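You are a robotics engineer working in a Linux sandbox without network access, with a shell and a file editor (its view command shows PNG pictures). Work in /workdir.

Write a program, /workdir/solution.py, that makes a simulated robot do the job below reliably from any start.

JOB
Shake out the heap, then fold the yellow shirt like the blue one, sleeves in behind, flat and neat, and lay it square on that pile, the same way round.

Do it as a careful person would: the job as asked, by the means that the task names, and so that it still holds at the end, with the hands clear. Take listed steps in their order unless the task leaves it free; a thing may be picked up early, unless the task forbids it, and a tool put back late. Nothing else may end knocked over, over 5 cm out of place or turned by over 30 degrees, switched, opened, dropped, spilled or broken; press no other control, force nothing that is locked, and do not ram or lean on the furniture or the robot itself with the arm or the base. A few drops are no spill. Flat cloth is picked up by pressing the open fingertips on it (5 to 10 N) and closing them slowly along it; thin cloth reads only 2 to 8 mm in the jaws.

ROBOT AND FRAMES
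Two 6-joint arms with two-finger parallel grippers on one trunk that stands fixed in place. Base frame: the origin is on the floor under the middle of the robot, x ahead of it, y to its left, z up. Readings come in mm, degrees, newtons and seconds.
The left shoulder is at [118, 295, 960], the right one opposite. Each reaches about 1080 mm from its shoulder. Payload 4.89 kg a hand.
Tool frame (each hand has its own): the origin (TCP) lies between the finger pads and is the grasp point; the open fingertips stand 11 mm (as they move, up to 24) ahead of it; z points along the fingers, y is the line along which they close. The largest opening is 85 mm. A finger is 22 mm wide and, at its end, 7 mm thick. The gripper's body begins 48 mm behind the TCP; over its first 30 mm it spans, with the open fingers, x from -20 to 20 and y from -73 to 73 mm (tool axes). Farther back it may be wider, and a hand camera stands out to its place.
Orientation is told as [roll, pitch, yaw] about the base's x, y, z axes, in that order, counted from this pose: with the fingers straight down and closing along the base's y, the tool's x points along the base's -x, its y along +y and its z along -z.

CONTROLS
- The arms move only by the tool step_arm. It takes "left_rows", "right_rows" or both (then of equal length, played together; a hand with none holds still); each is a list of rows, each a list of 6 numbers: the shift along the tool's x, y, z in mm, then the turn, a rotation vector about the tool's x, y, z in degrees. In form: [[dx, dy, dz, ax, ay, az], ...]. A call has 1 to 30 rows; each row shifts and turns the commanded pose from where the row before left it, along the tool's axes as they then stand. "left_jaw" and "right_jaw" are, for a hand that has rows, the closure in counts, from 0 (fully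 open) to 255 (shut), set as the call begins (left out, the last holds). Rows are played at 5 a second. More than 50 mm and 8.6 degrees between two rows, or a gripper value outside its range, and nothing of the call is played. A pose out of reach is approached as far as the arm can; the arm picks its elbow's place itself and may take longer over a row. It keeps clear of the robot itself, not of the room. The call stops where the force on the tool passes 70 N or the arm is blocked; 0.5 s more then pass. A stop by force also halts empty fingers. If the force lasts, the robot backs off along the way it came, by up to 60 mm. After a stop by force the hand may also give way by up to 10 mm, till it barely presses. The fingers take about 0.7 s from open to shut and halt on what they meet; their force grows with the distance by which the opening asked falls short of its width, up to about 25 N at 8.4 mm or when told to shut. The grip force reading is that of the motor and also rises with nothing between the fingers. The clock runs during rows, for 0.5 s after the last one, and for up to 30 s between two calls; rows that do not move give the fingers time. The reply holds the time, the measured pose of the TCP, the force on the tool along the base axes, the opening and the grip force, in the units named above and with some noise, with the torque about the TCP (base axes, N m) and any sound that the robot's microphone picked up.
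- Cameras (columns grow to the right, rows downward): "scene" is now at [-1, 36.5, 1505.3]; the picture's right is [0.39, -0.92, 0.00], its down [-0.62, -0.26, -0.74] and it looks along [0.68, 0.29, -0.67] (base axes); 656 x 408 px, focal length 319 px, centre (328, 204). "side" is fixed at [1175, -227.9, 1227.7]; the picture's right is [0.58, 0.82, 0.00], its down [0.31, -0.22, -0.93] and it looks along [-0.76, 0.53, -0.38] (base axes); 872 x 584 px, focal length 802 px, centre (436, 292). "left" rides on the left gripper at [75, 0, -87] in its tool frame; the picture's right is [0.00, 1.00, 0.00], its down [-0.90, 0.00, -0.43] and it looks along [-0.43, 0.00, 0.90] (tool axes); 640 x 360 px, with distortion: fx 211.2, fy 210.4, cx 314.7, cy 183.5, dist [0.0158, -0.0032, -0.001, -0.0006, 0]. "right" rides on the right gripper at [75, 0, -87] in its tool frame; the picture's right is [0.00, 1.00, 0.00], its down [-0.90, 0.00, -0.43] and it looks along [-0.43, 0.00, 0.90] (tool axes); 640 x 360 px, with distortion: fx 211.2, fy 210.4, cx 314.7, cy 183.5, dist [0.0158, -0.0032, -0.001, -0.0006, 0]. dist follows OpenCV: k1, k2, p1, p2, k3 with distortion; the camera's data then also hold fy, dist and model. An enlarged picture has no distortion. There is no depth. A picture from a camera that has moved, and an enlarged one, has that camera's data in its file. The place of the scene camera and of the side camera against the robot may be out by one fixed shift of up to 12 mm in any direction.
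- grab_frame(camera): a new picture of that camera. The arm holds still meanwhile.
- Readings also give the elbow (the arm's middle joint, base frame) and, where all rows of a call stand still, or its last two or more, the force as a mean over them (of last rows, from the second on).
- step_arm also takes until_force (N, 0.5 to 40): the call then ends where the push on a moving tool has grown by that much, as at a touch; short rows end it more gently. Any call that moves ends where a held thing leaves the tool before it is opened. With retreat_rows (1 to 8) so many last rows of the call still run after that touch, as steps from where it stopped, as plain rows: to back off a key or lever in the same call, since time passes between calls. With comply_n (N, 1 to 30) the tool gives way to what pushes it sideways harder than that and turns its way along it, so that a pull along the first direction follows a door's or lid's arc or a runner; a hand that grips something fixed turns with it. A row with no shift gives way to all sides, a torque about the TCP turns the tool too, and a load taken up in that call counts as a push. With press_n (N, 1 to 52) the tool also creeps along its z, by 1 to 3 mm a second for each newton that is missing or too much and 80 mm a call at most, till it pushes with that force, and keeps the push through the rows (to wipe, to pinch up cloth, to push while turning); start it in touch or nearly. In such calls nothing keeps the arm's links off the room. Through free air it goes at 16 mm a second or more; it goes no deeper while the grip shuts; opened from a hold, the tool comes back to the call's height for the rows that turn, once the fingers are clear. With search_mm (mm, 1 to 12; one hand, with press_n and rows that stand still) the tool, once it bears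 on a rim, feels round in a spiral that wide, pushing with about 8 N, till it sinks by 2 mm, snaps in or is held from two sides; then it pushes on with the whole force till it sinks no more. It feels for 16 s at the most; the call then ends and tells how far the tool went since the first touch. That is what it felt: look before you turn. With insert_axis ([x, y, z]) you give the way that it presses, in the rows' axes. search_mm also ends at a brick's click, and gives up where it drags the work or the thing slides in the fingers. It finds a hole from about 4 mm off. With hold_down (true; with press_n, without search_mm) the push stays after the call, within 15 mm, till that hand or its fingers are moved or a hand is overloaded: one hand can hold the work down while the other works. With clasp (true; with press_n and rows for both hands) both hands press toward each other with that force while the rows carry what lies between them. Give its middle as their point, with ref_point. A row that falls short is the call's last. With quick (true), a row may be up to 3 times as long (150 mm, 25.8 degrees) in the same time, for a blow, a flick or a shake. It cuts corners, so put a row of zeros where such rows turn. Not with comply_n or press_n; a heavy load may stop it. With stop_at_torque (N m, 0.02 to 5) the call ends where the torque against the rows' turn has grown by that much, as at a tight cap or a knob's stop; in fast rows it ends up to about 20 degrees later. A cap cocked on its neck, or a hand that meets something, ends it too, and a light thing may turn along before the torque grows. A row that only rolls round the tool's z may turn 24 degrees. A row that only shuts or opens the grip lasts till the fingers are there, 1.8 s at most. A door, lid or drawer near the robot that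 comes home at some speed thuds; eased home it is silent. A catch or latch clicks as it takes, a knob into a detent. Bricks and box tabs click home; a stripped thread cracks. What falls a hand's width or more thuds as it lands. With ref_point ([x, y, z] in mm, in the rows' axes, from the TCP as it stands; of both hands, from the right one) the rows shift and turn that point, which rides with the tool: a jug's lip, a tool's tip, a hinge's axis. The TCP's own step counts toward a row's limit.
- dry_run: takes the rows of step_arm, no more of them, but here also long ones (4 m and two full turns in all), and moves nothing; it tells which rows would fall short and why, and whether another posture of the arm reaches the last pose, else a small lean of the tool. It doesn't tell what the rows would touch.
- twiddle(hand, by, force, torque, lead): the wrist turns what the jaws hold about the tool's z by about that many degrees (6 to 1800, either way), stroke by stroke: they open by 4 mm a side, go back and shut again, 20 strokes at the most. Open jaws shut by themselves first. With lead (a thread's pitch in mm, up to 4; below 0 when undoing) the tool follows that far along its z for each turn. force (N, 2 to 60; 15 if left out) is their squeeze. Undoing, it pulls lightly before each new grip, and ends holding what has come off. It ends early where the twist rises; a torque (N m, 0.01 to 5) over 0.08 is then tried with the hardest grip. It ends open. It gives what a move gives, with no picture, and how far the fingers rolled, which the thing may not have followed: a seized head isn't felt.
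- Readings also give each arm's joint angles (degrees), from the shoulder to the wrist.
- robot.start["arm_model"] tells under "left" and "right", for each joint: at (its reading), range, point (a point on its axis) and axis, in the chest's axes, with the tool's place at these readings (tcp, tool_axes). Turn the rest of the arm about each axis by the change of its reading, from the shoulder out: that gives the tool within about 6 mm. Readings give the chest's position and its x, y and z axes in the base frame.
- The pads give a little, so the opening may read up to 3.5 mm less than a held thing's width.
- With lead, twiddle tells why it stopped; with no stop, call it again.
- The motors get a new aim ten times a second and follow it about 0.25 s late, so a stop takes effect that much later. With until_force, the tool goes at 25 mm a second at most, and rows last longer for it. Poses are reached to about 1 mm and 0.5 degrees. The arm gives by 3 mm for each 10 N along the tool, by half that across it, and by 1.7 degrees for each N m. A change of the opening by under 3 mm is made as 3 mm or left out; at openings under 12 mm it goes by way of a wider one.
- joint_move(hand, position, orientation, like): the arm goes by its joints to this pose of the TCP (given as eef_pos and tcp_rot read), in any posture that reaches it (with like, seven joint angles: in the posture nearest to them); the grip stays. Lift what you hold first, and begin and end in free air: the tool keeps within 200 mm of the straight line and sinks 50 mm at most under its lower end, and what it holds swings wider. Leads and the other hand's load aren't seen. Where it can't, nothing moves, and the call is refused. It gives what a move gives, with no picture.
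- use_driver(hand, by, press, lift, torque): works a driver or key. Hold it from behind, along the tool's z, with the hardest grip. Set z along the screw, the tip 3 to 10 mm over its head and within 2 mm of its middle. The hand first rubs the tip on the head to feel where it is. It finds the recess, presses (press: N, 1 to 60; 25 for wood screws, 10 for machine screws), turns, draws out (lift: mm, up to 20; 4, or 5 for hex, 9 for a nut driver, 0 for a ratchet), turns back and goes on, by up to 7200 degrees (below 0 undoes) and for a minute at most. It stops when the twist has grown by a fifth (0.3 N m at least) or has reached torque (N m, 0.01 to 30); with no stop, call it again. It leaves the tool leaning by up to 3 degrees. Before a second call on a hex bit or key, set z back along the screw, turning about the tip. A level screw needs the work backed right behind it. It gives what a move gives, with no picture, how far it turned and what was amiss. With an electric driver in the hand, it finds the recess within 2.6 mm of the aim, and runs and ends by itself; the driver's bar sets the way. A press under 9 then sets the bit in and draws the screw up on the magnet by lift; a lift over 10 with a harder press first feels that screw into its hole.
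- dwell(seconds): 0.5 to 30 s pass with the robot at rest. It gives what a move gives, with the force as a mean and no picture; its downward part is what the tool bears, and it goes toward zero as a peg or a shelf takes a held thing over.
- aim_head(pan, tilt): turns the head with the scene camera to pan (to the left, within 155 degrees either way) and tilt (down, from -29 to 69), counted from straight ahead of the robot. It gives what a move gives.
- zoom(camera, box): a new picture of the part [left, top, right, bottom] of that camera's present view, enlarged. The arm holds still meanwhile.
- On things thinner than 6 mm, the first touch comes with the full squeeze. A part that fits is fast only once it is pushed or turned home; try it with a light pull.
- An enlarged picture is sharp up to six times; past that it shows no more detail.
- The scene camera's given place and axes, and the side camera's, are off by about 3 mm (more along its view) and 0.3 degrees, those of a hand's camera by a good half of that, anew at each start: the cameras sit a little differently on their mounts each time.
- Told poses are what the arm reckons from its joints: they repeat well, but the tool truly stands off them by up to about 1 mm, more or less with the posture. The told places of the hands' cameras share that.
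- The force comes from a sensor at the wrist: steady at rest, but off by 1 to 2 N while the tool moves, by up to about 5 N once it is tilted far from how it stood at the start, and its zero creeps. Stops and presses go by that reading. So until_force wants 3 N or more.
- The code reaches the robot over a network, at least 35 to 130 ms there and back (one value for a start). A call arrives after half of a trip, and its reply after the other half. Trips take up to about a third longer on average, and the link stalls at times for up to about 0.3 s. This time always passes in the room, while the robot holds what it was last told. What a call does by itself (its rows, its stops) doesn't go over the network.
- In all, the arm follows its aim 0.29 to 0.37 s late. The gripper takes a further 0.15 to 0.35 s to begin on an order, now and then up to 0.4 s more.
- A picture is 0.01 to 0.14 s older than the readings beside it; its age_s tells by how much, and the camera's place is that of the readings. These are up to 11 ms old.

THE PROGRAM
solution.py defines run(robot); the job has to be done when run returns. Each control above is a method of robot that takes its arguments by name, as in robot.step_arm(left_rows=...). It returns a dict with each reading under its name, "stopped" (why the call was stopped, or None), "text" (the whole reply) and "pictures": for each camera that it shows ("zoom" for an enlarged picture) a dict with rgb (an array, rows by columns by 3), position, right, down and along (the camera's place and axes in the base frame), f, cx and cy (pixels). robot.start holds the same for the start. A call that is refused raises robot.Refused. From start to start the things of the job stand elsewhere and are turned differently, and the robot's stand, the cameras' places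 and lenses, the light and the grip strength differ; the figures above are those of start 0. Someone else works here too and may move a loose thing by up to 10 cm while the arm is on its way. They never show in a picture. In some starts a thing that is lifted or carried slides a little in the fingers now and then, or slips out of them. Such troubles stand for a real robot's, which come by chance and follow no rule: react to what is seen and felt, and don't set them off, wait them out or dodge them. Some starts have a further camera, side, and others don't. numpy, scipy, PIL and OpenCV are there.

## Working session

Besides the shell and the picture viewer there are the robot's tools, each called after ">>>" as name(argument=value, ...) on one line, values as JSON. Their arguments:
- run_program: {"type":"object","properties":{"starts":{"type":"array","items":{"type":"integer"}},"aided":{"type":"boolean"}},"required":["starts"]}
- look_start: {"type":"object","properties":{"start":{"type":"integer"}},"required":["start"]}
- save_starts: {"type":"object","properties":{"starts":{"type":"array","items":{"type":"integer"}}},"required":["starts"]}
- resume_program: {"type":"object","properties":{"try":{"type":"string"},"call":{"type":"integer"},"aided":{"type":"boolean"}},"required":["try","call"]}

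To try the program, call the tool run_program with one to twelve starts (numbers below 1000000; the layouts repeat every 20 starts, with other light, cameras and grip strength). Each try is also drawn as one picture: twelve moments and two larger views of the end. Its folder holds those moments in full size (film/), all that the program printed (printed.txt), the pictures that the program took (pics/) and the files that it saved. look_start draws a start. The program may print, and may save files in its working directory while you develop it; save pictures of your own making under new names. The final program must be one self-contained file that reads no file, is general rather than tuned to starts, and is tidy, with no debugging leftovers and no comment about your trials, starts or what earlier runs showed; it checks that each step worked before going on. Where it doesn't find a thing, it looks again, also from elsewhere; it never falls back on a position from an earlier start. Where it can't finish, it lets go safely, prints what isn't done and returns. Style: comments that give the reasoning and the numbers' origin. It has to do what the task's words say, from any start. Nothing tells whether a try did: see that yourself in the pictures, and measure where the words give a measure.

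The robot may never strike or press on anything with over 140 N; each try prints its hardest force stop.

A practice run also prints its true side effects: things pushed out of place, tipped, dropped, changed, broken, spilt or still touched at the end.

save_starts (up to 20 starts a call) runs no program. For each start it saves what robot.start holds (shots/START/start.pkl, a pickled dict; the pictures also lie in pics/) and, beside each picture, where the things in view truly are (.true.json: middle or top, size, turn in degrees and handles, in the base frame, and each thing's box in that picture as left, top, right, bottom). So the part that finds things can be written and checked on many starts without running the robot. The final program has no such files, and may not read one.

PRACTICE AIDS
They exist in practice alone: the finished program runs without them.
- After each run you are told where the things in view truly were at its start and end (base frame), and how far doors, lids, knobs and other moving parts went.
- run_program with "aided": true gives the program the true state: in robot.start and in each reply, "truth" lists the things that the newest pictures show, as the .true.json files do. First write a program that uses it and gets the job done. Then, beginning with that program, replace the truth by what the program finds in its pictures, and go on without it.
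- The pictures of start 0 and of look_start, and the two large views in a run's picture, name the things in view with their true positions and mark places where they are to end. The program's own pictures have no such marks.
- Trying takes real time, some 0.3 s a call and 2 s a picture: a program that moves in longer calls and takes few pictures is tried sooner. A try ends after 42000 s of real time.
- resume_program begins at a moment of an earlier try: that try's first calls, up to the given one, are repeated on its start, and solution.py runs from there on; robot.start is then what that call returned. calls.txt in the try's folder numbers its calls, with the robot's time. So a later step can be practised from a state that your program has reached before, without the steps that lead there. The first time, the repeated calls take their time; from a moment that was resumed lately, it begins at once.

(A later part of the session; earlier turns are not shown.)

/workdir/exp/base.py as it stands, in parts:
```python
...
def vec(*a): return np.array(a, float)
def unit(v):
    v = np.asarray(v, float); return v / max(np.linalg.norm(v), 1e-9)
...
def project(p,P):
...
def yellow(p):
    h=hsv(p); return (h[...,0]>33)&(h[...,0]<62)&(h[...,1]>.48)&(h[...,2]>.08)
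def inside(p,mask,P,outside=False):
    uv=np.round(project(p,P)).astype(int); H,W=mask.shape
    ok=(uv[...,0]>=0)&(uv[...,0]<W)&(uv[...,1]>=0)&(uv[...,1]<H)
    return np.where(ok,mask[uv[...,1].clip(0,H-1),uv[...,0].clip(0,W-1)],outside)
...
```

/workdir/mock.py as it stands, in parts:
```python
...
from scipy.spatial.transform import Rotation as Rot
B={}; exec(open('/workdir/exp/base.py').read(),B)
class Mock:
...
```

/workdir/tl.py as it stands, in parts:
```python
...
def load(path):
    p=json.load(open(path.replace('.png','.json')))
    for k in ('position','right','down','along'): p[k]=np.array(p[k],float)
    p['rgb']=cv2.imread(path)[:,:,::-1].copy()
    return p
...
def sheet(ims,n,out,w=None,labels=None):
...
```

>>> run_program(starts=[0,1,3,9,11,5], aided=true)

```text
start 0: the program ran to its end; ended at 42 s after 30 calls; force stops 1, the hardest at 215 N; side effects: none; picture: runs/003_start0/film.png
truly, at the start (base frame, mm): yellow shirt middle [749.0, 329.0, 753.0], its own corners (two of the hem, then the upper outer ends) [[662.0, 290.0, 732.0], [659.0, 359.0, 733.0], [748.0, 403.0, 743.0], [812.0, 296.0, 735.0]], the middle of its top edge [771.0, 384.0, 732.0], 20% lying open; folded blue shirt middle [675.0, -61.0, 768.0], turned -80.0 degrees; folded white shirt middle [668.0, -57.0, 743.0], turned -82.0 degrees
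truly, at the end (base frame, mm): yellow shirt middle [791.0, -49.0, 763.0], its own corners (two of the hem, then the upper outer ends) [[801.0, 83.0, 735.0], [771.0, 78.0, 735.0], [718.0, -149.0, 773.0], [857.0, 0.0, 734.0]], the middle of its top edge [807.0, -77.0, 732.0], 34% lying open
truly, parts that move: china cabinet right door turns from 0 (shut) to 100 (open) degrees: 0 at the start, 0 to 0 on the way, 0 at the end; china cabinet left door turns from 0 (shut) to 100 (open) degrees: 0 at the start, 0 to 0 on the way, 0 at the end
[787. 155. 754.]
#21 step   t=30.7 real=2131 stop=stopped in row 3 (left hand): the arm was blocked (forearm on something outside); the commanded pose is now the measured one | l [683.4, 160.6, 813.4] [-1.8, -83.2, -23.1] F[5.8, 0.6, 6.9] w85.3 g0.1
#22 step {'left': 255}  t=32.4 real=2179 stop=None | l [683.1, 160.8, 813.4] [-1.8, -83.1, -23.1] F[2.4, 0.5, 3.5] w0.0 g19.0
#23 step  {'quick': True} t=34.8 real=2241 stop=None | l [698.6, 458.3, 1251.7] [0.4, -45.1, -60.3] F[1.7, 0.1, 1.8] w0.0 g19.1 | r [700.5, -200.2, 1249.2] [-0.1, -45.1, 60.2] F[0.5, -0.4, 0.9] w2.3 g25.0
   # 24 shirt {'centre': [705.0, -145.0, 921.0], 'corners': [[774.0, 78.0, 733.0], [728.0, 94.0, 733.0], [660.0, -247.0, 833.0], [742.0, -249.0, 877.0]], 'top_z': 1274.0, 'own_corners': [[686.0, -215.0, 1238.0], [771.0, 78.0, 735.0], [700.0, -152.0, 770.0], [759.0, -162.0, 1032.0]], 'lies_open': 0.23, 'neck': [760.0, -173.0, 871.0]}
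HELD 658.3308286872186 (1, array([674., 646., 777., 661.])) (0, array([ 24., 589., 482., 228.]))
#25 step  {'until_force': 3} t=37.3 real=2313 stop=None | l [699.4, 499.0, 1250.0] [0.0, -45.1, -60.2] F[2.0, 0.6, 1.8] w0.0 g19.0 | r [700.0, -240.1, 1249.3] [-0.1, -45.2, 60.2] F[0.4, -0.2, 0.7] w2.3 g24.8
   # 26 shirt {'centre': [707.0, -159.0, 921.0], 'corners': [[746.0, -244.0, 868.0], [774.0, 78.0, 733.0], [728.0, 94.0, 733.0], [681.0, -267.0, 1252.0]], 'top_z': 1274.0, 'own_corners': [[685.0, -255.0, 1238.0], [771.0, 78.0, 735.0], [700.0, -153.0, 770.0], [757.0, -190.0, 1032.0]], 'lies_open': 0.23, 'neck': [756.0, -191.0, 870.0]}
#27 step  {'quick': True} t=39.4 real=2393 stop=None | l [842.5, 666.7, 1213.5] [0.3, -45.2, -59.8] F[1.7, 0.5, 2.0] w0.0 g19.1 | r [859.0, -41.4, 1209.4] [0.1, -44.9, 60.1] F[-0.3, -0.8, 0.5] w2.3 g25.1
#28 step {'left': 0, 'right': 0}  t=41.3 real=2449 stop=None | l [842.1, 666.4, 1213.6] [0.3, -45.3, -59.9] F[2.0, 0.4, 2.2] w85.3 g0.2 | r [859.3, -42.0, 1209.3] [0.0, -44.9, 60.1] F[0.2, -0.6, 0.9] w84.8 g0.0
#29 step  {'quick': True} t=42.3 real=2463 stop=None | l [840.9, 667.3, 1216.3] [0.4, -45.3, -59.8] F[2.0, 0.5, 2.0] w85.3 g0.0 | r [860.3, -66.7, 1268.7] [0.0, -44.8, 60.1] F[0.6, -0.4, 0.5] w84.8 g0.0
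   # 30 shirt {'centre': [791.0, -49.0, 763.0], 'corners': [[900.0, 64.0, 755.0], [728.0, 94.0, 733.0], [673.0, -163.0, 777.0], [833.0, -145.0, 743.0]], 'top_z': 813.0, 'own_corners': [[801.0, 83.0, 735.0], [771.0, 78.0, 735.0], [718.0, -149.0, 773.0], [857.0, 0.0, 734.0]], 'lies_open': 0.34, 'neck': [807.0, -77.0, 732.0]}

start 1: the program ran to its end; ended at 44 s after 30 calls; force stops 2, the hardest at 249 N; side effects: none; picture: runs/003_start1/film.png
truly, at the start (base frame, mm): yellow shirt middle [694.0, 342.0, 754.0], its own corners (two of the hem, then the upper outer ends) [[681.0, 246.0, 735.0], [606.0, 428.0, 733.0], [670.0, 385.0, 738.0], [749.0, 348.0, 733.0]], the middle of its top edge [628.0, 318.0, 731.0], 20% lying open; folded blue shirt middle [657.0, -83.0, 768.0], turned -97.0 degrees; folded white shirt middle [652.0, -87.0, 743.0], turned -100.0 degrees
truly, at the end (base frame, mm): yellow shirt middle [777.0, -57.0, 766.0], its own corners (two of the hem, then the upper outer ends) [[790.0, 4.0, 737.0], [659.0, 61.0, 737.0], [710.0, -160.0, 784.0], [834.0, -15.0, 737.0]], the middle of its top edge [801.0, -72.0, 731.0], 30% lying open
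truly, parts that move: china cabinet right door turns from 0 (shut) to 100 (open) degrees: 0 at the start, 0 to 0 on the way, 0 at the end; china cabinet left door turns from 0 (shut) to 100 (open) degrees: 0 at the start, 0 to 0 on the way, 0 at the end
 in row 3 (left hand): the force on the tool passed its limit at 95 N (the readings are from after the stop); the commanded pose is now the measured one | l [655.6, 205.7, 807.2] [-0.3, -80.3, -25.0] F[1.2, -0.7, 25.0] w85.2 g0.0
#22 step {'left': 255}  t=33.9 real=2287 stop=None | l [655.1, 206.6, 807.6] [-0.7, -80.3, -24.3] F[-4.5, -0.3, -1.0] w0.0 g24.9
#23 step  {'quick': True} t=36.1 real=2369 stop=None | l [695.7, 467.7, 1250.3] [0.7, -45.4, -60.2] F[-2.4, 1.3, -0.2] w0.0 g25.2 | r [698.8, -205.3, 1250.1] [-0.2, -45.1, 59.8] F[0.8, -0.3, -2.9] w2.4 g30.6
   # 24 shirt {'centre': [684.0, -148.0, 921.0], 'corners': [[738.0, -241.0, 819.0], [693.0, 64.0, 735.0], [648.0, 64.0, 735.0], [685.0, -228.0, 1250.0]], 'top_z': 1275.0, 'own_corners': [[692.0, -216.0, 1238.0], [659.0, 61.0, 737.0], [664.0, -179.0, 782.0], [743.0, -169.0, 1023.0]], 'lies_open': 0.17, 'neck': [741.0, -219.0, 865.0]}
HELD 670.2101834499383 (1, array([684., 656., 799., 678.])) (0, array([ 18., 579., 470., 234.]))
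#25 step  {'until_force': 3} t=38.7 real=2459 stop=None | l [696.1, 508.0, 1248.5] [0.3, -45.4, -60.0] F[-3.0, 1.5, -0.3] w0.0 g25.3 | r [698.4, -245.7, 1250.3] [-0.2, -45.0, 60.2] F[-0.2, -0.6, -2.7] w2.4 g30.9
   # 26 shirt {'centre': [683.0, -160.0, 922.0], 'corners': [[741.0, -238.0, 816.0], [693.0, 64.0, 735.0], [648.0, 64.0, 735.0], [685.0, -268.0, 1250.0]], 'top_z': 1275.0, 'own_corners': [[692.0, -256.0, 1239.0], [659.0, 61.0, 737.0], [664.0, -179.0, 782.0], [727.0, -180.0, 1024.0]], 'lies_open': 0.17, 'neck': [735.0, -215.0, 862.0]}
#27 step  {'quick': True} t=40.6 real=2535 stop=None | l [838.2, 675.3, 1212.0] [0.3, -45.4, -59.8] F[-2.8, 1.5, 0.0] w0.0 g25.0 | r [858.4, -47.2, 1210.6] [-0.2, -45.0, 60.2] F[0.0, -1.4, -2.9] w2.4 g30.9
#28 step {'left': 0, 'right': 0}  t=42.5 real=2649 stop=None | l [838.1, 674.8, 1212.3] [0.4, -45.4, -59.8] F[-2.2, 1.1, 0.4] w85.2 g0.0 | r [858.3, -47.4, 1210.3] [-0.2, -45.0, 60.2] F[-0.2, -1.3, -2.1] w84.8 g0.2
#29 step  {'quick': True} t=43.6 real=2655 stop=None | l [836.9, 675.9, 1215.3] [0.6, -45.5, -59.8] F[-2.7, 1.6, 0.4] w85.2 g0.0 | r [858.7, -72.7, 1270.0] [-0.2, -45.0, 60.2] F[0.5, -0.2, -3.3] w84.8 g0.0
   # 30 shirt {'centre': [777.0, -57.0, 766.0], 'corners': [[906.0, 39.0, 736.0], [648.0, 64.0, 735.0], [670.0, -140.0, 817.0], [856.0, -123.0, 751.0]], 'top_z': 831.0, 'own_corners': [[790.0, 4.0, 737.0], [659.0, 61.0, 737.0], [710.0, -160.0, 784.0], [834.0, -15.0, 737.0]], 'lies_open': 0.3, 'neck': [801.0, -72.0, 731.0]}

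start 3: the program ran to its end; ended at 42 s after 30 calls; force stops 2, the hardest at 158 N; side effects: none; picture: runs/003_start3/film.png
truly, at the start (base frame, mm): yellow shirt middle [756.0, 347.0, 754.0], its own corners (two of the hem, then the upper outer ends) [[769.0, 444.0, 735.0], [844.0, 262.0, 733.0], [781.0, 305.0, 738.0], [701.0, 342.0, 733.0]], the middle of its top edge [822.0, 371.0, 731.0], 20% lying open; folded blue shirt middle [700.0, -51.0, 768.0], turned -69.0 degrees; folded white shirt middle [694.0, -46.0, 743.0], turned -72.0 degrees
truly, at the end (base frame, mm): yellow shirt middle [795.0, -52.0, 771.0], its own corners (two of the hem, then the upper outer ends) [[791.0, -16.0, 735.0], [674.0, 41.0, 736.0], [716.0, -134.0, 783.0], [867.0, -21.0, 731.0]], the middle of its top edge [839.0, -102.0, 731.0], 28% lying open
truly, parts that move: china cabinet right door turns from 0 (shut) to 100 (open) degrees: 0 at the start, 0 to 0 on the way, 0 at the end; china cabinet left door turns from 0 (shut) to 100 (open) degrees: 0 at the start, 0 to 0 on the way, 0 at the end
left hand): the force on the tool passed its limit at 113 N (the readings are from after the stop); the commanded pose is now the measured one | l [611.8, 103.2, 793.6] [-10.1, -75.6, -10.7] F[-4.2, 1.6, -4.2] w84.7 g0.1
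#22 step {'left': 255}  t=31.9 real=2208 stop=None | l [607.5, 98.9, 797.4] [-11.3, -78.7, -11.0] F[-7.2, -2.3, -2.7] w0.0 g30.1
#23 step  {'quick': True} t=34.6 real=2282 stop=None | l [679.8, 472.7, 1253.6] [4.2, -47.6, -64.9] F[-1.2, -1.0, -2.6] w0.0 g29.4 | r [698.1, -213.9, 1251.6] [-0.1, -44.8, 60.0] F[-0.8, 0.9, -1.1] w2.1 g37.2
   # 24 shirt {'centre': [689.0, -142.0, 925.0], 'corners': [[720.0, -226.0, 856.0], [706.0, 63.0, 745.0], [673.0, 53.0, 737.0], [670.0, -229.0, 901.0]], 'top_z': 1280.0, 'own_corners': [[684.0, -235.0, 1267.0], [674.0, 41.0, 736.0], [705.0, -133.0, 783.0], [718.0, -199.0, 1017.0]], 'lies_open': 0.16, 'neck': [666.0, -224.0, 864.0]}
HELD 685.5234788101718 (1, array([708., 674., 767., 713.])) (0, array([ 30., 576., 476., 236.]))
#25 step  {'until_force': 3} t=37.0 real=2367 stop=None | l [681.6, 513.5, 1251.7] [4.1, -47.6, -64.9] F[-0.7, -1.5, -2.6] w0.0 g29.7 | r [697.9, -253.9, 1251.6] [-0.1, -44.8, 60.1] F[-1.1, 1.0, -1.1] w2.1 g37.1
   # 26 shirt {'centre': [692.0, -158.0, 926.0], 'corners': [[752.0, -260.0, 872.0], [706.0, 63.0, 745.0], [670.0, 51.0, 736.0], [683.0, -276.0, 1254.0]], 'top_z': 1280.0, 'own_corners': [[684.0, -275.0, 1267.0], [674.0, 41.0, 736.0], [705.0, -133.0, 782.0], [722.0, -233.0, 1017.0]], 'lies_open': 0.17, 'neck': [674.0, -237.0, 861.0]}
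#27 step  {'quick': True} t=39.0 real=2437 stop=None | l [833.9, 675.8, 1222.0] [4.2, -47.6, -64.9] F[-0.8, -1.1, -2.6] w0.0 g30.0 | r [857.9, -56.3, 1211.5] [-0.1, -44.8, 60.0] F[-1.6, 0.1, -1.1] w2.1 g36.5
#28 step {'left': 0, 'right': 0}  t=40.9 real=2488 stop=None | l [834.0, 675.7, 1221.8] [4.2, -47.6, -64.9] F[-0.6, -1.0, -2.8] w85.1 g0.1 | r [857.9, -56.5, 1211.6] [-0.1, -44.8, 60.0] F[-1.5, 0.2, -0.3] w85.1 g0.0
#29 step  {'quick': True} t=41.8 real=2496 stop=None | l [832.7, 676.8, 1224.2] [4.3, -47.6, -64.8] F[-0.8, -1.0, -3.5] w85.1 g0.0 | r [858.5, -81.4, 1270.9] [-0.1, -44.7, 60.0] F[-1.0, 0.8, -0.9] w85.1 g0.2
   # 30 shirt {'centre': [795.0, -52.0, 771.0], 'corners': [[922.0, 36.0, 736.0], [673.0, 53.0, 737.0], [659.0, -112.0, 802.0], [872.0, -108.0, 741.0]], 'top_z': 823.0, 'own_corners': [[791.0, -16.0, 735.0], [674.0, 41.0, 736.0], [716.0, -134.0, 783.0], [867.0, -21.0, 731.0]], 'lies_open': 0.28, 'neck': [839.0, -102.0, 731.0]}

start 9: the program ran to its end; ended at 41 s after 30 calls; force stops 0; side effects: none; picture: runs/003_start9/film.png
truly, at the start (base frame, mm): yellow shirt middle [751.0, 361.0, 753.0], its own corners (two of the hem, then the upper outer ends) [[838.0, 400.0, 732.0], [841.0, 331.0, 733.0], [752.0, 287.0, 743.0], [688.0, 394.0, 735.0]], the middle of its top edge [729.0, 306.0, 732.0], 20% lying open
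truly, at the end (base frame, mm): yellow shirt middle [739.0, -139.0, 782.0], its own corners (two of the hem, then the upper outer ends) [[781.0, -75.0, 783.0], [662.0, 25.0, 735.0], [719.0, -202.0, 731.0], [719.0, -201.0, 787.0]], the middle of its top edge [733.0, -199.0, 734.0], 22% lying open
truly, parts that move: china cabinet right door turns from 0 (shut) to 100 (open) degrees: 0 at the start, 0 to 0 on the way, 0 at the end; china cabinet left door turns from 0 (shut) to 100 (open) degrees: 0 at the start, 0 to 0 on the way, 0 at the end
]], 'lies_open': 0.08, 'neck': [686.0, 169.0, 1091.0]}
TIP2 [760.97744361 158.57894737 830.        ] [664. 133. 755.]
#21 step   t=27.3 real=2124 stop=None | l [657.0, 136.1, 915.8] [-3.7, -84.2, -21.5] F[-0.5, -2.1, 0.1] w85.2 g0.1
#22 step {'left': 255}  t=29.2 real=2181 stop=None | l [657.1, 136.1, 915.7] [-3.7, -84.2, -21.4] F[-0.6, -1.9, 0.1] w0.0 g26.8
#23 step  {'quick': True} t=32.7 real=2258 stop=None | l [692.0, 482.5, 1385.4] [-0.7, -44.8, -59.6] F[0.0, -0.7, 0.5] w0.0 g26.4 | r [700.0, -216.6, 1249.5] [0.1, -45.0, 59.8] F[1.8, 0.7, 0.2] w2.4 g37.1
   # 24 shirt {'centre': [689.0, -160.0, 912.0], 'corners': [[703.0, 18.0, 736.0], [661.0, 26.0, 739.0], [625.0, -180.0, 821.0], [715.0, -238.0, 836.0]], 'top_z': 1267.0, 'own_corners': [[696.0, -239.0, 1238.0], [661.0, 25.0, 735.0], [674.0, -193.0, 738.0], [655.0, -199.0, 1011.0]], 'lies_open': 0.17, 'neck': [650.0, -167.0, 864.0]}
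HELD 692.4175252270026 (0, array([736., 796., 936., 778.])) (0, array([ 25., 570., 513., 243.]))
#25 step  {'until_force': 3} t=36.0 real=2348 stop=None | l [691.9, 522.7, 1386.3] [-0.7, -44.8, -59.6] F[-0.2, -1.4, 0.0] w0.0 g26.6 | r [699.9, -257.1, 1249.3] [0.1, -45.0, 59.8] F[1.8, 0.4, 0.1] w2.4 g36.6
   # 26 shirt {'centre': [691.0, -183.0, 913.0], 'corners': [[727.0, -249.0, 834.0], [703.0, 18.0, 736.0], [661.0, 26.0, 739.0], [654.0, -279.0, 818.0]], 'top_z': 1267.0, 'own_corners': [[695.0, -279.0, 1238.0], [661.0, 25.0, 735.0], [679.0, -199.0, 739.0], [660.0, -261.0, 1012.0]], 'lies_open': 0.19, 'neck': [651.0, -254.0, 863.0]}
#27 step  {'quick': True} t=38.3 real=2414 stop=None | l [738.0, 577.6, 1372.7] [-0.3, -44.7, -59.7] F[-0.5, -0.4, 0.3] w0.0 g27.1 | r [780.1, -157.6, 1229.3] [0.1, -45.0, 59.8] F[1.5, 0.2, 0.5] w2.4 g36.9
#28 step {'left': 0, 'right': 0}  t=40.3 real=2470 stop=None | l [737.9, 577.6, 1372.7] [-0.3, -44.7, -59.7] F[-0.6, -0.3, 0.2] w85.2 g0.0 | r [780.0, -157.6, 1229.3] [0.1, -45.0, 59.7] F[1.2, 0.2, 1.2] w85.2 g0.1
#29 step  {'quick': True} t=41.2 real=2480 stop=None | l [737.0, 578.3, 1374.4] [-0.1, -44.7, -59.7] F[0.1, -0.5, 0.2] w85.2 g0.0 | r [780.1, -182.7, 1288.7] [0.2, -45.0, 59.6] F[1.9, 0.4, 0.7] w85.2 g0.1
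   # 30 shirt {'centre': [739.0, -139.0, 782.0], 'corners': [[827.0, -125.0, 802.0], [661.0, 26.0, 739.0], [622.0, -122.0, 746.0], [756.0, -235.0, 736.0]], 'top_z': 849.0, 'own_corners': [[781.0, -75.0, 783.0], [662.0, 25.0, 735.0], [719.0, -202.0, 731.0], [719.0, -201.0, 787.0]], 'lies_open': 0.22, 'neck': [733.0, -199.0, 734.0]}

start 11: the program ran to its end; ended at 58 s after 40 calls; force stops 0; side effects: none; picture: runs/003_start11/film.png
truly, at the start (base frame, mm): yellow shirt middle [814.0, -187.0, 754.0], its own corners (two of the hem, then the upper outer ends) [[716.0, -180.0, 735.0], [894.0, -94.0, 733.0], [855.0, -160.0, 739.0], [822.0, -241.0, 733.0]], the middle of its top edge [786.0, -123.0, 731.0], 20% lying open; china cabinet left door middle [675.0, -708.0, 1127.0], turned to 0.0 degrees (shut 0.0, open 100.0); china cabinet right door middle [251.0, -708.0, 1127.0], turned to 0.0 degrees (shut 0.0, open 100.0); coffee cup middle [546.0, -783.0, 825.0], turned -177.0 degrees; folded blue shirt middle [539.0, -173.0, 768.0], turned -104.0 degrees; folded white shirt middle [531.0, -177.0, 743.0], turned -107.0 degrees; coffee cup middle [681.0, -783.0, 825.0], turned -177.0 degrees
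truly, at the end (base frame, mm): yellow shirt middle [710.0, 2.0, 754.0], its own corners (two of the hem, then the upper outer ends) [[681.0, -28.0, 732.0], [663.0, 21.0, 733.0], [697.0, 59.0, 737.0], [729.0, -11.0, 733.0]], the middle of its top edge [668.0, -59.0, 743.0], 17% lying open
truly, parts that move: china cabinet left door turns from 0 (shut) to 100 (open) degrees: 0 at the start, 0 to 0 on the way, 0 at the end; china cabinet right door turns from 0 (shut) to 100 (open) degrees: 0 at the start, 0 to 0 on the way, 0 at the end
.46875 -30.3125  950.     ] [729. -11. 733.]
#31 step   t=45.2 real=2137 stop=stopped in row 3 (right hand): the arm was blocked (forearm on something outside); the commanded pose is now the measured one | r [659.5, -60.1, 890.8] [0.3, -84.8, 54.7] F[2.0, 9.4, -3.2] w85.1 g0.0
#32 step {'right': 255}  t=47.1 real=2167 stop=None | r [659.8, -60.7, 889.9] [2.0, -84.6, 53.0] F[1.6, 9.6, -3.1] w0.0 g24.1
#33 step  {'quick': True} t=49.2 real=2175 stop=None | l [700.5, 435.4, 1247.8] [0.2, -45.5, -60.2] F[-3.8, 1.7, 2.1] w0.0 g25.4 | r [700.3, -177.0, 1249.1] [0.0, -44.9, 59.9] F[0.7, 5.0, -1.9] w0.0 g24.1
   # 34 shirt {'centre': [710.0, 2.0, 754.0], 'corners': [[784.0, 83.0, 732.0], [695.0, 88.0, 764.0], [656.0, -88.0, 738.0], [751.0, -69.0, 736.0]], 'top_z': 807.0, 'own_corners': [[681.0, -28.0, 732.0], [663.0, 21.0, 733.0], [697.0, 59.0, 737.0], [729.0, -11.0, 733.0]], 'lies_open': 0.17, 'neck': [668.0, -59.0, 743.0]}
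HELD 612.5935846872704 (2, array([694., 662., 635., 682.])) (0, array([538., 554., 564., 543.]))
#35 step  {'until_force': 3} t=51.6 real=2183 stop=None | l [700.8, 475.8, 1247.0] [0.1, -45.3, -60.1] F[-3.8, 1.4, 1.2] w0.0 g25.0 | r [699.8, -217.1, 1248.5] [0.0, -45.0, 59.9] F[1.1, 4.5, -0.9] w0.0 g23.7
   # 36 shirt {'centre': [710.0, 2.0, 754.0], 'corners': [[784.0, 83.0, 732.0], [695.0, 88.0, 764.0], [656.0, -88.0, 738.0], [751.0, -69.0, 736.0]], 'top_z': 807.0, 'own_corners': [[681.0, -28.0, 732.0], [663.0, 21.0, 733.0], [697.0, 59.0, 737.0], [729.0, -11.0, 733.0]], 'lies_open': 0.17, 'neck': [668.0, -59.0, 743.0]}
#37 step  {'quick': True} t=54.4 real=2191 stop=None | l [853.6, 653.6, 1207.4] [0.1, -45.3, -60.1] F[-3.4, 2.0, 1.2] w0.0 g25.8 | r [860.6, -20.4, 1209.2] [0.0, -45.0, 59.9] F[1.6, 4.4, -1.5] w0.0 g23.8
#38 step {'left': 0, 'right': 0}  t=57.2 real=2198 stop=None | l [853.6, 653.6, 1207.5] [0.1, -45.3, -60.1] F[-3.3, 1.8, 1.7] w85.1 g0.0 | r [860.5, -19.3, 1208.1] [0.0, -45.0, 59.9] F[0.7, 4.5, -0.8] w85.1 g0.0
#39 step  {'quick': True} t=58.2 real=2200 stop=None | l [852.2, 655.2, 1210.7] [0.4, -45.4, -60.0] F[-4.0, 1.6, 1.2] w85.1 g0.0 | r [860.4, -44.4, 1267.8] [0.0, -44.9, 59.8] F[1.6, 4.6, -1.6] w85.1 g0.0
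   # 40 shirt {'centre': [710.0, 2.0, 754.0], 'corners': [[784.0, 83.0, 732.0], [695.0, 88.0, 764.0], [656.0, -88.0, 738.0], [751.0, -69.0, 736.0]], 'top_z': 807.0, 'own_corners': [[681.0, -28.0, 732.0], [663.0, 21.0, 733.0], [697.0, 59.0, 737.0], [729.0, -11.0, 733.0]], 'lies_open': 0.17, 'neck': [668.0, -59.0, 743.0]}

start 5: the program ran to its end; ended at 57 s after 40 calls; force stops 0; side effects: none; picture: runs/003_start5/film.png
truly, at the start (base frame, mm): yellow shirt middle [644.0, 292.0, 754.0], its own corners (two of the hem, then the upper outer ends) [[631.0, 196.0, 735.0], [556.0, 378.0, 733.0], [620.0, 335.0, 738.0], [699.0, 298.0, 733.0]], the middle of its top edge [578.0, 268.0, 731.0], 20% lying open; folded blue shirt middle [692.0, -93.0, 768.0], turned -76.0 degrees; folded white shirt middle [685.0, -86.0, 743.0], turned -78.0 degrees
truly, at the end (base frame, mm): yellow shirt middle [893.0, 343.0, 745.0], its own corners (two of the hem, then the upper outer ends) [[839.0, 90.0, 731.0], [912.0, 504.0, 732.0], [910.0, 394.0, 761.0], [951.0, 236.0, 740.0]], the middle of its top edge [895.0, 308.0, 768.0], 31% lying open
truly, parts that move: china cabinet left door turns from 0 (shut) to 100 (open) degrees: 0 at the start, 0 to 0 on the way, 0 at the end
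stop=None | r [723.4, 153.1, 1170.7] [0.8, -85.0, 54.2] F[0.1, 1.6, -2.4] w85.1 g0.1
#32 step {'right': 255}  t=48.3 real=2988 stop=None | r [723.4, 153.1, 1170.7] [0.7, -85.0, 54.2] F[0.0, 1.6, -2.5] w5.9 g8.0
#33 step  {'quick': True} t=49.9 real=3048 stop=None | l [700.3, 279.7, 1250.7] [0.1, -45.5, -59.8] F[-1.7, -4.9, 1.7] w2.3 g41.1 | r [699.6, -20.1, 1249.9] [-0.3, -45.2, 60.4] F[0.7, 4.0, -2.1] w6.5 g8.5
   # 34 shirt {'centre': [715.0, 94.0, 1178.0], 'corners': [[754.0, -34.0, 1133.0], [754.0, 266.0, 1174.0], [687.0, 292.0, 1239.0], [660.0, -31.0, 1163.0]], 'top_z': 1281.0, 'own_corners': [[709.0, 4.0, 951.0], [705.0, 243.0, 1057.0], [693.0, 288.0, 1238.0], [694.0, -32.0, 1232.0]], 'lies_open': 0.19, 'neck': [662.0, 116.0, 1259.0]}
HELD 300.6406031653179 (2, array([407., 197.,  17., 312.])) (3, array([300., 326., 308.,  22.]))
#35 step  {'until_force': 3} t=51.3 real=3107 stop=stopped in row 4 (right hand): the force on the tool changed by as much as was asked; the commanded pose now lies on the row's line, as far along as the tool got | l [700.3, 287.1, 1249.8] [-0.1, -45.7, -59.9] F[-1.4, -5.0, 1.8] w2.3 g40.7 | r [698.3, -27.8, 1250.8] [-0.3, -45.0, 60.5] F[0.3, 3.7, -1.8] w6.5 g8.9
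   # 36 shirt {'centre': [717.0, 91.0, 1177.0], 'corners': [[750.0, -26.0, 1127.0], [759.0, 263.0, 1159.0], [689.0, 298.0, 1239.0], [659.0, -49.0, 1169.0]], 'top_z': 1279.0, 'own_corners': [[716.0, -19.0, 950.0], [724.0, 211.0, 1048.0], [696.0, 294.0, 1238.0], [693.0, -39.0, 1238.0]], 'lies_open': 0.2, 'neck': [663.0, 122.0, 1259.0]}
#37 step  {'quick': True} t=53.2 real=3179 stop=None | l [860.3, 474.1, 1209.9] [-0.2, -44.7, -59.7] F[-2.2, -6.3, 1.3] w2.3 g40.6 | r [848.3, 156.2, 1211.2] [0.1, -44.9, 60.0] F[0.3, 5.2, -2.4] w6.5 g8.8
#38 step {'left': 0, 'right': 0}  t=55.7 real=3259 stop=None | l [860.5, 473.7, 1210.2] [-0.2, -44.6, -59.6] F[-1.9, -0.6, 1.2] w84.8 g0.0 | r [847.8, 155.8, 1211.3] [0.2, -44.9, 59.8] F[0.3, -0.1, -0.9] w85.1 g0.2
#39 step  {'quick': True} t=56.7 real=3283 stop=None | l [860.1, 499.3, 1270.8] [-0.1, -44.5, -59.6] F[-2.1, -0.9, 1.2] w84.8 g0.0 | r [847.0, 150.3, 1223.6] [0.1, -45.6, 59.9] F[0.3, 0.6, 0.0] w85.1 g0.1
   # 40 shirt {'centre': [893.0, 343.0, 745.0], 'corners': [[919.0, 522.0, 754.0], [883.0, 521.0, 758.0], [821.0, 80.0, 735.0], [862.0, 85.0, 733.0]], 'top_z': 781.0, 'own_corners': [[839.0, 90.0, 731.0], [912.0, 504.0, 732.0], [910.0, 394.0, 761.0], [951.0, 236.0, 740.0]], 'lies_open': 0.31, 'neck': [895.0, 308.0, 768.0]}
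```

```bash
cd /workdir; for i in 0 1 3 9 11 5; do echo == $i; grep -E "WALL|TIP|HELD|: 255" runs/003_start$i/printed.txt | cut -c1-150; done; grep shirt runs/003_start0/printed.txt | sed -e "s/'centre.*own_corners//" | cut -c1-200 | sed -n 4,11p; python3 -c "
from tl import *
fs=sorted(glob.glob('runs/003_start0/pics/*.png'))[5:]+sorted(glob.glob('runs/003_start5/pics/*.png'))[9:]
sheet([cv2.resize(cv2.imread(f),None,fx=.6,fy=.6,interpolation=cv2.INTER_AREA) for f in fs],5,'v/a.jpg',labels=[f[13:-4] for f in fs])"
```

```text
== 0
WALL 195.99236965179443
#5 step {'left': 255}  t=8.6 real=682 stop=None | l [749.1, 329.0, 769.9] [0.0, -0.3, 0.0] F[-0.2, 0.7, 2.7] w8.8 g19.3
TIP1 [ 738.99649942  107.38039673 1110.        ] [ 703.  102. 1113.]
TIP2 [ 720.31617647  107.69852941 1110.        ] [ 697.  120. 1116.]
#12 step {'right': 255}  t=20.0 real=1631 stop=None | r [725.2, 113.8, 1134.3] [-0.3, -84.9, 55.3] F[0.4, -1.3, 2.2] w2.3 g24.8
HELD 336.1031396134245 (2, array([353., 268., 120., 217.])) (0, array([ 24., 476., 371., 201.]))
TIP1 [869.60194175 133.52427184 830.        ] [766. 119. 755.]
TIP2 [629.60446247 156.62271805 855.        ] [787. 155. 754.]
#22 step {'left': 255}  t=32.4 real=2179 stop=None | l [683.1, 160.8, 813.4] [-1.8, -83.1, -23.1] F[2.4, 0.5, 3.5] w0.0 g19.0
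HELD 658.3308286872186 (1, array([674., 646., 777., 661.])) (0, array([ 24., 589., 482., 228.]))
== 1
WALL 196.4421603679657
#5 step {'left': 255}  t=12.7 real=1334 stop=None | l [694.9, 341.7, 772.6] [-0.1, 0.0, 0.1] F[-0.7, 1.0, 3.2] w6.0 g12.0
TIP1 [ 733.54878049  134.40853659 1090.        ] [ 684.   94. 1099.]
TIP2 [ 698.53460972   97.18703976 1090.        ] [ 686.  107. 1099.]
#12 step {'right': 255}  t=21.5 real=1856 stop=None | r [702.3, 103.9, 1114.4] [-1.5, -85.2, 56.5] F[0.7, -1.2, -4.3] w2.4 g30.9
HELD 357.0669832927721 (2, array([369., 359., 201., 232.])) (0, array([ 17., 524., 393., 247.]))
TIP1 [864.296875   109.39453125 830.        ] [722. 173. 744.]
TIP2 [581.87654321 164.37037037 865.        ] [723. 197. 745.]
#22 step {'left': 255}  t=33.9 real=2287 stop=None | l [655.1, 206.6, 807.6] [-0.7, -80.3, -24.3] F[-4.5, -0.3, -1.0] w0.0 g24.9
HELD 670.2101834499383 (1, array([684., 656., 799., 678.])) (0, array([ 18., 579., 470., 234.]))
== 3
WALL 196.44380807876587
#5 step {'left': 255}  t=12.1 real=1286 stop=None | l [756.0, 347.2, 775.1] [0.0, 0.0, 0.1] F[-0.4, -0.8, 1.9] w6.5 g15.4
TIP1 [ 693.47902098  163.98601399 1045.        ] [ 667.  158. 1055.]
TIP2 [ 696.82857143  160.35238095 1045.        ] [ 671.  150. 1053.]
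#12 step {'right': 255}  t=20.3 real=1740 stop=None | r [700.6, 167.2, 1070.9] [-1.7, -85.0, 56.9] F[-2.1, 0.3, -0.6] w2.1 g36.9
HELD 402.8206007135382 (2, array([424., 322., 173., 234.])) (0, array([ 29., 465., 416., 241.]))
TIP1 [795.66037736 136.08490566 850.        ] [683.  50. 760.]
TIP2 [749.96688742 133.15305372 830.        ] [665. 106. 753.]
#22 step {'left': 255}  t=31.9 real=2208 stop=None | l [607.5, 98.9, 797.4] [-11.3, -78.7, -11.0] F[-7.2, -2.3, -2.7] w0.0 g30.1
HELD 685.5234788101718 (1, array([708., 674., 767., 713.])) (0, array([ 30., 576., 476., 236.]))
== 9
WALL 195.97534441947937
#5 step {'left': 255}  t=8.6 real=648 stop=None | l [751.4, 360.2, 769.9] [0.1, 0.0, 0.0] F[-0.3, -1.2, 3.2] w8.4 g37.2
TIP1 [ 763.54493581  102.32524964 1075.        ] [ 758.   76. 1076.]
TIP2 [ 733.24289406   90.93023256 1075.        ] [ 739.   87. 1075.]
#12 step {'right': 255}  t=17.5 real=1642 stop=None | r [737.4, 97.4, 1099.0] [-0.2, -85.0, 55.3] F[1.9, 1.8, 1.8] w2.4 g37.2
HELD 372.5489723177953 (2, array([397., 242., 126., 206.])) (0, array([ 26., 427., 256., 239.]))
TIP1 [868.97590361 111.6064257  830.        ] [653. 163. 757.]
TIP2 [760.97744361 158.57894737 830.        ] [664. 133. 755.]
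#22 step {'left': 255}  t=29.2 real=2181 stop=None | l [657.1, 136.1, 915.7] [-3.7, -84.2, -21.4] F[-0.6, -1.9, 0.1] w0.0 g26.8
HELD 692.4175252270026 (0, array([736., 796., 936., 778.])) (0, array([ 25., 570., 513., 243.]))
== 11
WALL 195.9304656982422
#5 step {'right': 255}  t=12.7 real=1236 stop=None | r [814.1, -186.4, 771.9] [-0.1, -0.1, -0.1] F[0.4, 0.6, 2.5] w7.2 g16.6
TIP1 [ 785.49748111  102.55667506 1085.        ] [ 721.  123. 1089.]
TIP2 [ 634.6091954   95.7816092 1145.       ] [ 723.  132. 1089.]
#12 step {'left': 255}  t=22.9 real=1866 stop=None | l [642.7, 92.1, 1169.7] [0.9, -84.9, -25.9] F[-7.3, 3.6, 5.3] w0.0 g25.5
HELD 312.95655004963214 (2, array([506., 417., 257., 365.])) (2, array([400., 318.,  86., 224.]))
TIP1 None [681. -28. 732.]
TIP2 None [681. -28. 732.]
#22 step {'right': 255}  t=34.7 real=2084 stop=None | r [629.3, -67.1, 903.1] [-4.1, -85.2, 58.8] F[1.8, 9.1, -3.0] w0.0 g25.6
HELD 607.1555813792705 (2, array([692., 661., 633., 681.])) (0, array([540., 555., 564., 544.]))
TIP1 None [729. -11. 733.]
TIP2 [555.46875 -30.3125  950.     ] [729. -11. 733.]
#32 step {'right': 255}  t=47.1 real=2167 stop=None | r [659.8, -60.7, 889.9] [2.0, -84.6, 53.0] F[1.6, 9.6, -3.1] w0.0 g24.1
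HELD 612.5935846872704 (2, array([694., 662., 635., 682.])) (0, array([538., 554., 564., 543.]))
== 5
WALL 196.68299651145935
#5 step {'left': 255}  t=9.1 real=807 stop=None | l [644.4, 292.4, 773.4] [0.0, -0.2, 0.0] F[-0.1, 1.3, 3.4] w4.3 g41.3
TIP1 [ 723.572  111.3   1100.   ] [ 699.   96. 1104.]
TIP2 [ 699.39663237  102.83910196 1100.        ] [ 681.   92. 1107.]
#12 step {'right': 255}  t=21.1 real=1753 stop=None | r [703.6, 109.0, 1124.4] [0.9, -85.1, 54.2] F[0.3, 1.1, -2.5] w4.3 g10.1
HELD 346.6833177300505 (2, array([366., 362., 188., 224.])) (1, array([ 23.,  18., 246., 241.]))
TIP1 [ 724.41618497  194.46242775 1050.        ] [ 696.  114. 1234.]
TIP2 [ 872.53061224  140.65306122 1070.        ] [ 700.  104. 1235.]
#22 step {'left': 255}  t=33.2 real=2340 stop=None | l [708.0, 100.9, 1259.3] [-1.4, -84.9, -23.6] F[-2.8, 0.5, -0.7] w2.3 g40.1
HELD 213.11749951966075 (2, array([234., 229.,  17., 259.])) (1, array([ 23.,  16., 225., 230.]))
TIP1 [804.03536977 112.41157556 885.        ] [ 718.  144. 1146.]
TIP2 [ 875.23715415  163.89328063 1000.        ] [ 719.  147. 1146.]
#32 step {'right': 255}  t=48.3 real=2988 stop=None | r [723.4, 153.1, 1170.7] [0.7, -85.0, 54.2] F[0.0, 1.6, -2.5] w5.9 g8.0
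HELD 300.6406031653179 (2, array([407., 197.,  17., 312.])) (3, array([300., 326., 308.,  22.]))
   # 7 shirt {': [[710.0, 117.0, 1113.0], [675.0, 119.0, 1209.0], [780.0, 164.0, 1372.0], [801.0, 55.0, 1311.0]], 'lies_open': 0.12, 'neck': [844.0, 139.0, 1343.0]}
   # 8 shirt {': [[703.0, 102.0, 1113.0], [677.0, 126.0, 1208.0], [780.0, 163.0, 1372.0], [802.0, 52.0, 1312.0]], 'lies_open': 0.12, 'neck': [845.0, 137.0, 1343.0]}
   # 10 shirt {': [[697.0, 120.0, 1116.0], [681.0, 132.0, 1207.0], [781.0, 162.0, 1372.0], [806.0, 52.0, 1313.0]], 'lies_open': 0.12, 'neck': [846.0, 136.0, 1344.0]}
   # 14 shirt {': [[686.0, -54.0, 1238.0], [676.0, 360.0, 991.0], [748.0, 312.0, 1141.0], [733.0, 120.0, 1131.0]], 'lies_open': 0.19, 'neck': [786.0, 255.0, 1098.0]}
   # 17 shirt {': [[707.0, 124.0, 1451.0], [776.0, 146.0, 753.0], [715.0, 116.0, 965.0], [792.0, 168.0, 1266.0]], 'lies_open': 0.1, 'neck': [779.0, 176.0, 1101.0]}
   # 18 shirt {': [[707.0, 124.0, 1451.0], [766.0, 119.0, 755.0], [711.0, 115.0, 965.0], [790.0, 171.0, 1265.0]], 'lies_open': 0.1, 'neck': [774.0, 179.0, 1101.0]}
   # 20 shirt {': [[706.0, 124.0, 1452.0], [787.0, 155.0, 754.0], [718.0, 125.0, 964.0], [791.0, 174.0, 1267.0]], 'lies_open': 0.1, 'neck': [778.0, 185.0, 1102.0]}
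   # 24 shirt {': [[686.0, -215.0, 1238.0], [771.0, 78.0, 735.0], [700.0, -152.0, 770.0], [759.0, -162.0, 1032.0]], 'lies_open': 0.23, 'neck': [760.0, -173.0, 871.0]}
```

View /workdir/v/a.jpg

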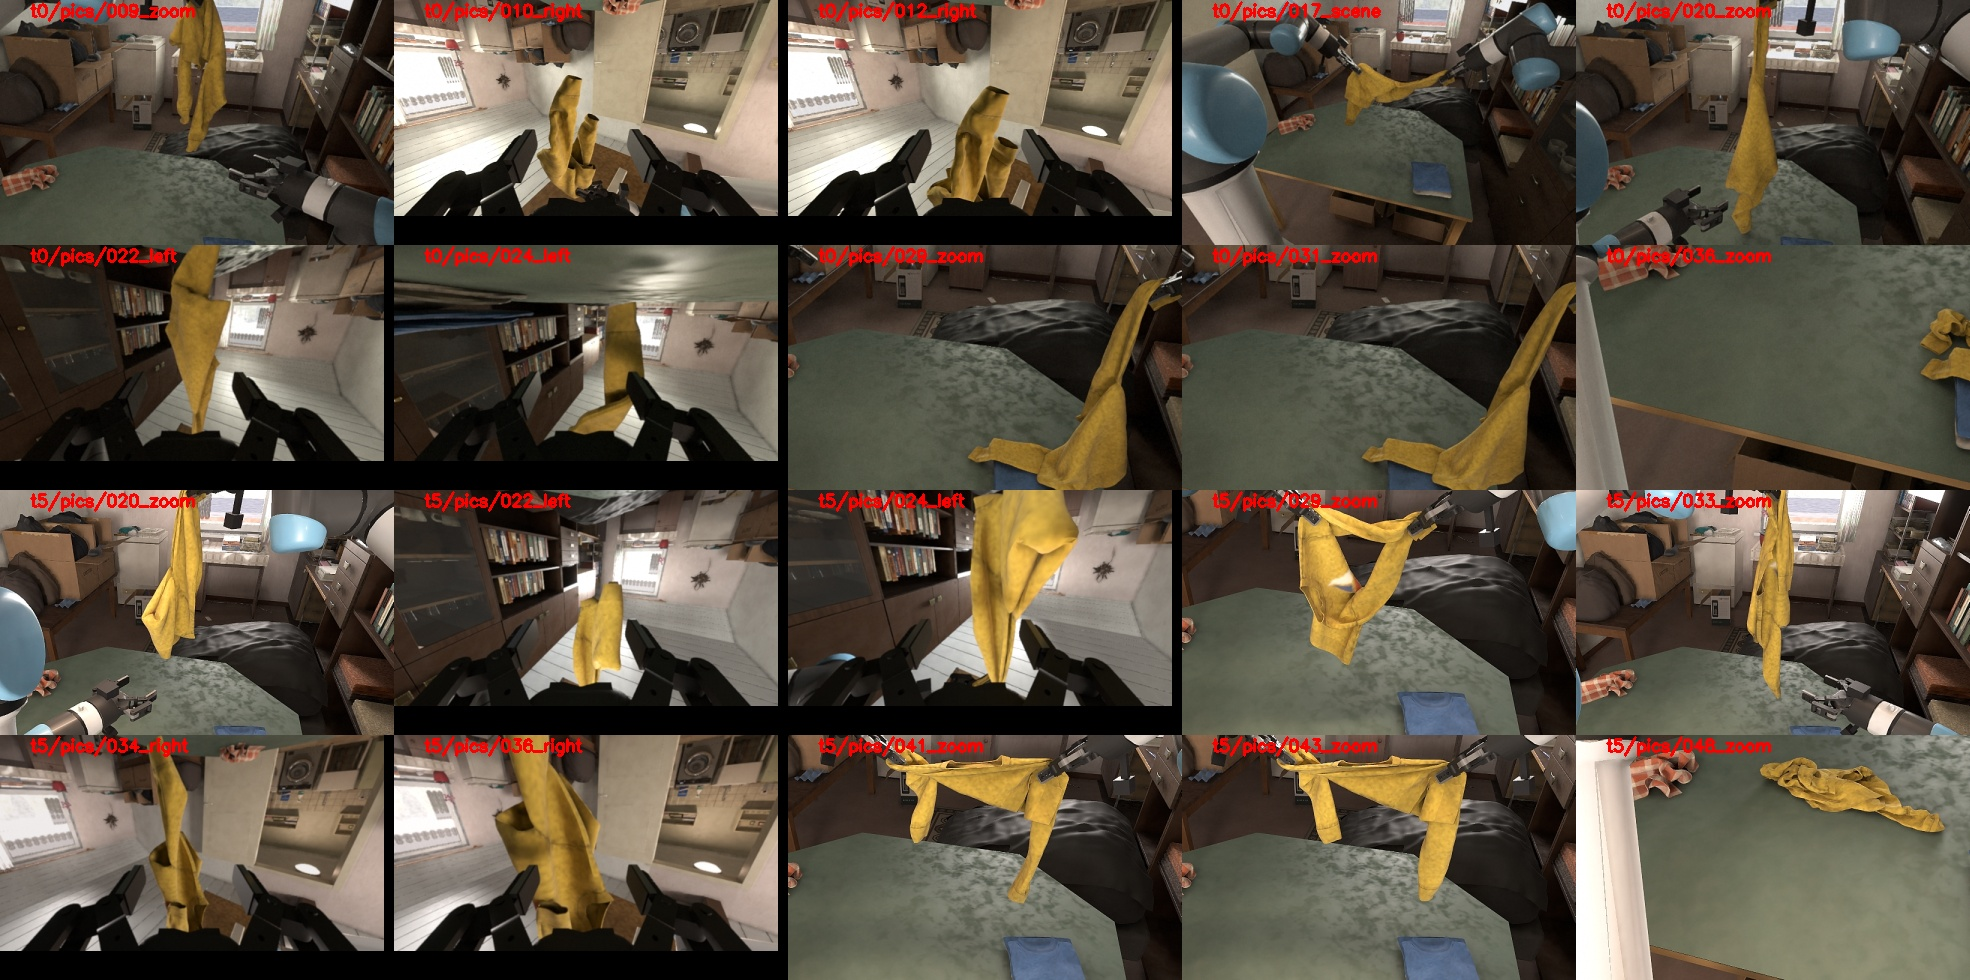

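```bash
cd /workdir
cat > exp/tips.py <<'EOF'

def ray(p,uv):
    uv=np.asarray(uv,float).reshape(-1,1,2)
    K=np.array([[p['f'],0,p['cx']],[0,p.get('fy',p['f']),p['cy']],[0,0,1]])
    d=p.get('dist'); xy=cv2.undistortPoints(uv,K,None if d is None else np.array(d,float)).reshape(-1,2)
    r=p['along']+xy[:,:1]*p['right']+xy[:,1:]*p['down']
    return r/np.linalg.norm(r,axis=1,keepdims=True)
def curtain(p,top,step=3.0,half=240,drop=810):
    """cloth outline on the upright plane through top that faces the camera"""
    from scipy import ndimage
    d=top-p['position']; side=unit(vec(d[1],-d[0],0))
    P=top+np.arange(-half,half,step)[None,:,None]*side-np.arange(0,drop,step)[:,None,None]*vec(0,0,1)
    m=inside(p,yellow(p),P)
    m=cv2.morphologyEx(m.astype(np.uint8),cv2.MORPH_OPEN,np.ones((3,3),np.uint8))
    n,l,st,_=cv2.connectedComponentsWithStats(m)
    keep=st[:,4]*step*step>1500; keep[0]=False
    return P,keep[l]
def ends(p,top):
    P,m=curtain(p,top); out=[]
    if not m.any(): return out
    low=np.where(m.any(0),m.shape[0]-1-np.argmax(m[::-1],0),-1)
    rest=low.copy()
    for _ in range(4):
        c=np.argmax(rest); r=rest[c]
        if r<30: break
        a=b=c
        while a>0 and r-10<=low[a-1]<=r: a-=1
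        while b<len(low)-1 and r-10<=low[b+1]<=r: b+=1
        peak=(a==0 or low[a-1]<r) and (b==len(low)-1 or low[b+1]<r)
        rest[max(a-3,0):b+4]=-1
        if peak and b-a>=3:
            q=P[r-10:r+1,a:b+1][m[r-10:r+1,a:b+1]].mean(0); out.append((q,(b-a+1)*3))
    return out
def cuffs(pa,pb,top):
    out=[]
    for qa,wa in ends(pa,top):
        for qb,wb in ends_cached(pb,top):
            da,db=qa-pa['position'],qb-pb['position']
            (s,t),*_=np.linalg.lstsq(np.c_[da,-db],pb['position']-pa['position'],rcond=None)
            A,Bq=pa['position']+s*da,pb['position']+t*db
            gap=np.linalg.norm(A-Bq)
            if gap<30 and np.linalg.norm((Bq-top)[:2])<170 and t>0: out.append((Bq,gap,wa*s,wb*t))
    return sorted(out,key=lambda c:c[0][2]+c[1])
ends_cached=ends
EOF
cat > t_tips.py <<'EOF'
from tl import *
import re
exec(open('exp/base.py').read()); exec(open('exp/tips.py').read())
ims=[]
for i in (0,1,3,9,11,5):
    d=f'runs/003_start{i}/'; f='left' if i==11 else 'right'
    tr=[l[l.find('own_corners')+14:][:52] for l in open(d+'printed.txt') if re.search(r'# (7|8|10) shirt',l)]
    top=vec(720,130,1470); z=load(d+'pics/009_zoom.png')
    print(i,tr[0])
    for k,n in enumerate(('010','012')):
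        p=load(d+f'pics/{n}_{f}.png'); print('  ',tr[k+1],[(c[0].round().tolist(),round(c[1]),round(c[2]),round(c[3])) for c in cuffs(z,p,top)])
    for p in (z,load(d+f'pics/010_{f}.png'),p):
        P,m=curtain(p,top); uv=project(p,P).astype(np.float32); im=cv2.remap(p['rgb'][:,:,::-1].copy(),uv[...,0],uv[...,1],1)
        cv2.drawContours(im,cv2.findContours(m.astype(np.uint8),0,1)[0],-1,(255,0,255)); ims.append(cv2.resize(im[:190],None,fx=1.3,fy=1.3))
sheet(ims,9,'v/a.jpg')
EOF
python3 t_tips.py; grep -A3 '^#27' runs/003_start0/printed.txt | head -1| cut -c1-100
```

```text
0 [[710.0, 117.0, 1113.0], [675.0, 119.0, 1209.0], [78
   [[703.0, 102.0, 1113.0], [677.0, 126.0, 1208.0], [78 [([734.0, 103.0, 1127.0], 7, 39, 51)]
   [[697.0, 120.0, 1116.0], [681.0, 132.0, 1207.0], [78 [([717.0, 108.0, 1124.0], 6, 39, 48)]
1 [[688.0, 104.0, 1098.0], [691.0, 157.0, 1114.0], [75
   [[684.0, 94.0, 1099.0], [686.0, 150.0, 1114.0], [759 [([697.0, 97.0, 1110.0], 0, 32, 65), ([737.0, 153.0, 1117.0], 10, 37, 82)]
#27 step  {'quick': True} t=39.4 real=2393 stop=None | l [842.5, 666.7, 1213.5] [0.3, -45.2, -59.8] Traceback (most recent call last):
  File "/workdir/t_tips.py", line 11, in <module>
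    p=load(d+f'pics/{n}_{f}.png'); print('  ',tr[k+1],[(c[0].round().tolist(),round(c[1]),round(c[2]),round(c[3])) for c in cuffs(z,p,top)])
  File "/workdir/tl.py", line 3, in load
    p=json.load(open(path.replace('.png','.json')))
                ~~~~^^^^^^^^^^^^^^^^^^^^^^^^^^^^^^
FileNotFoundError: [Errno 2] No such file or directory: 'runs/003_start1/pics/012_right.json'
```

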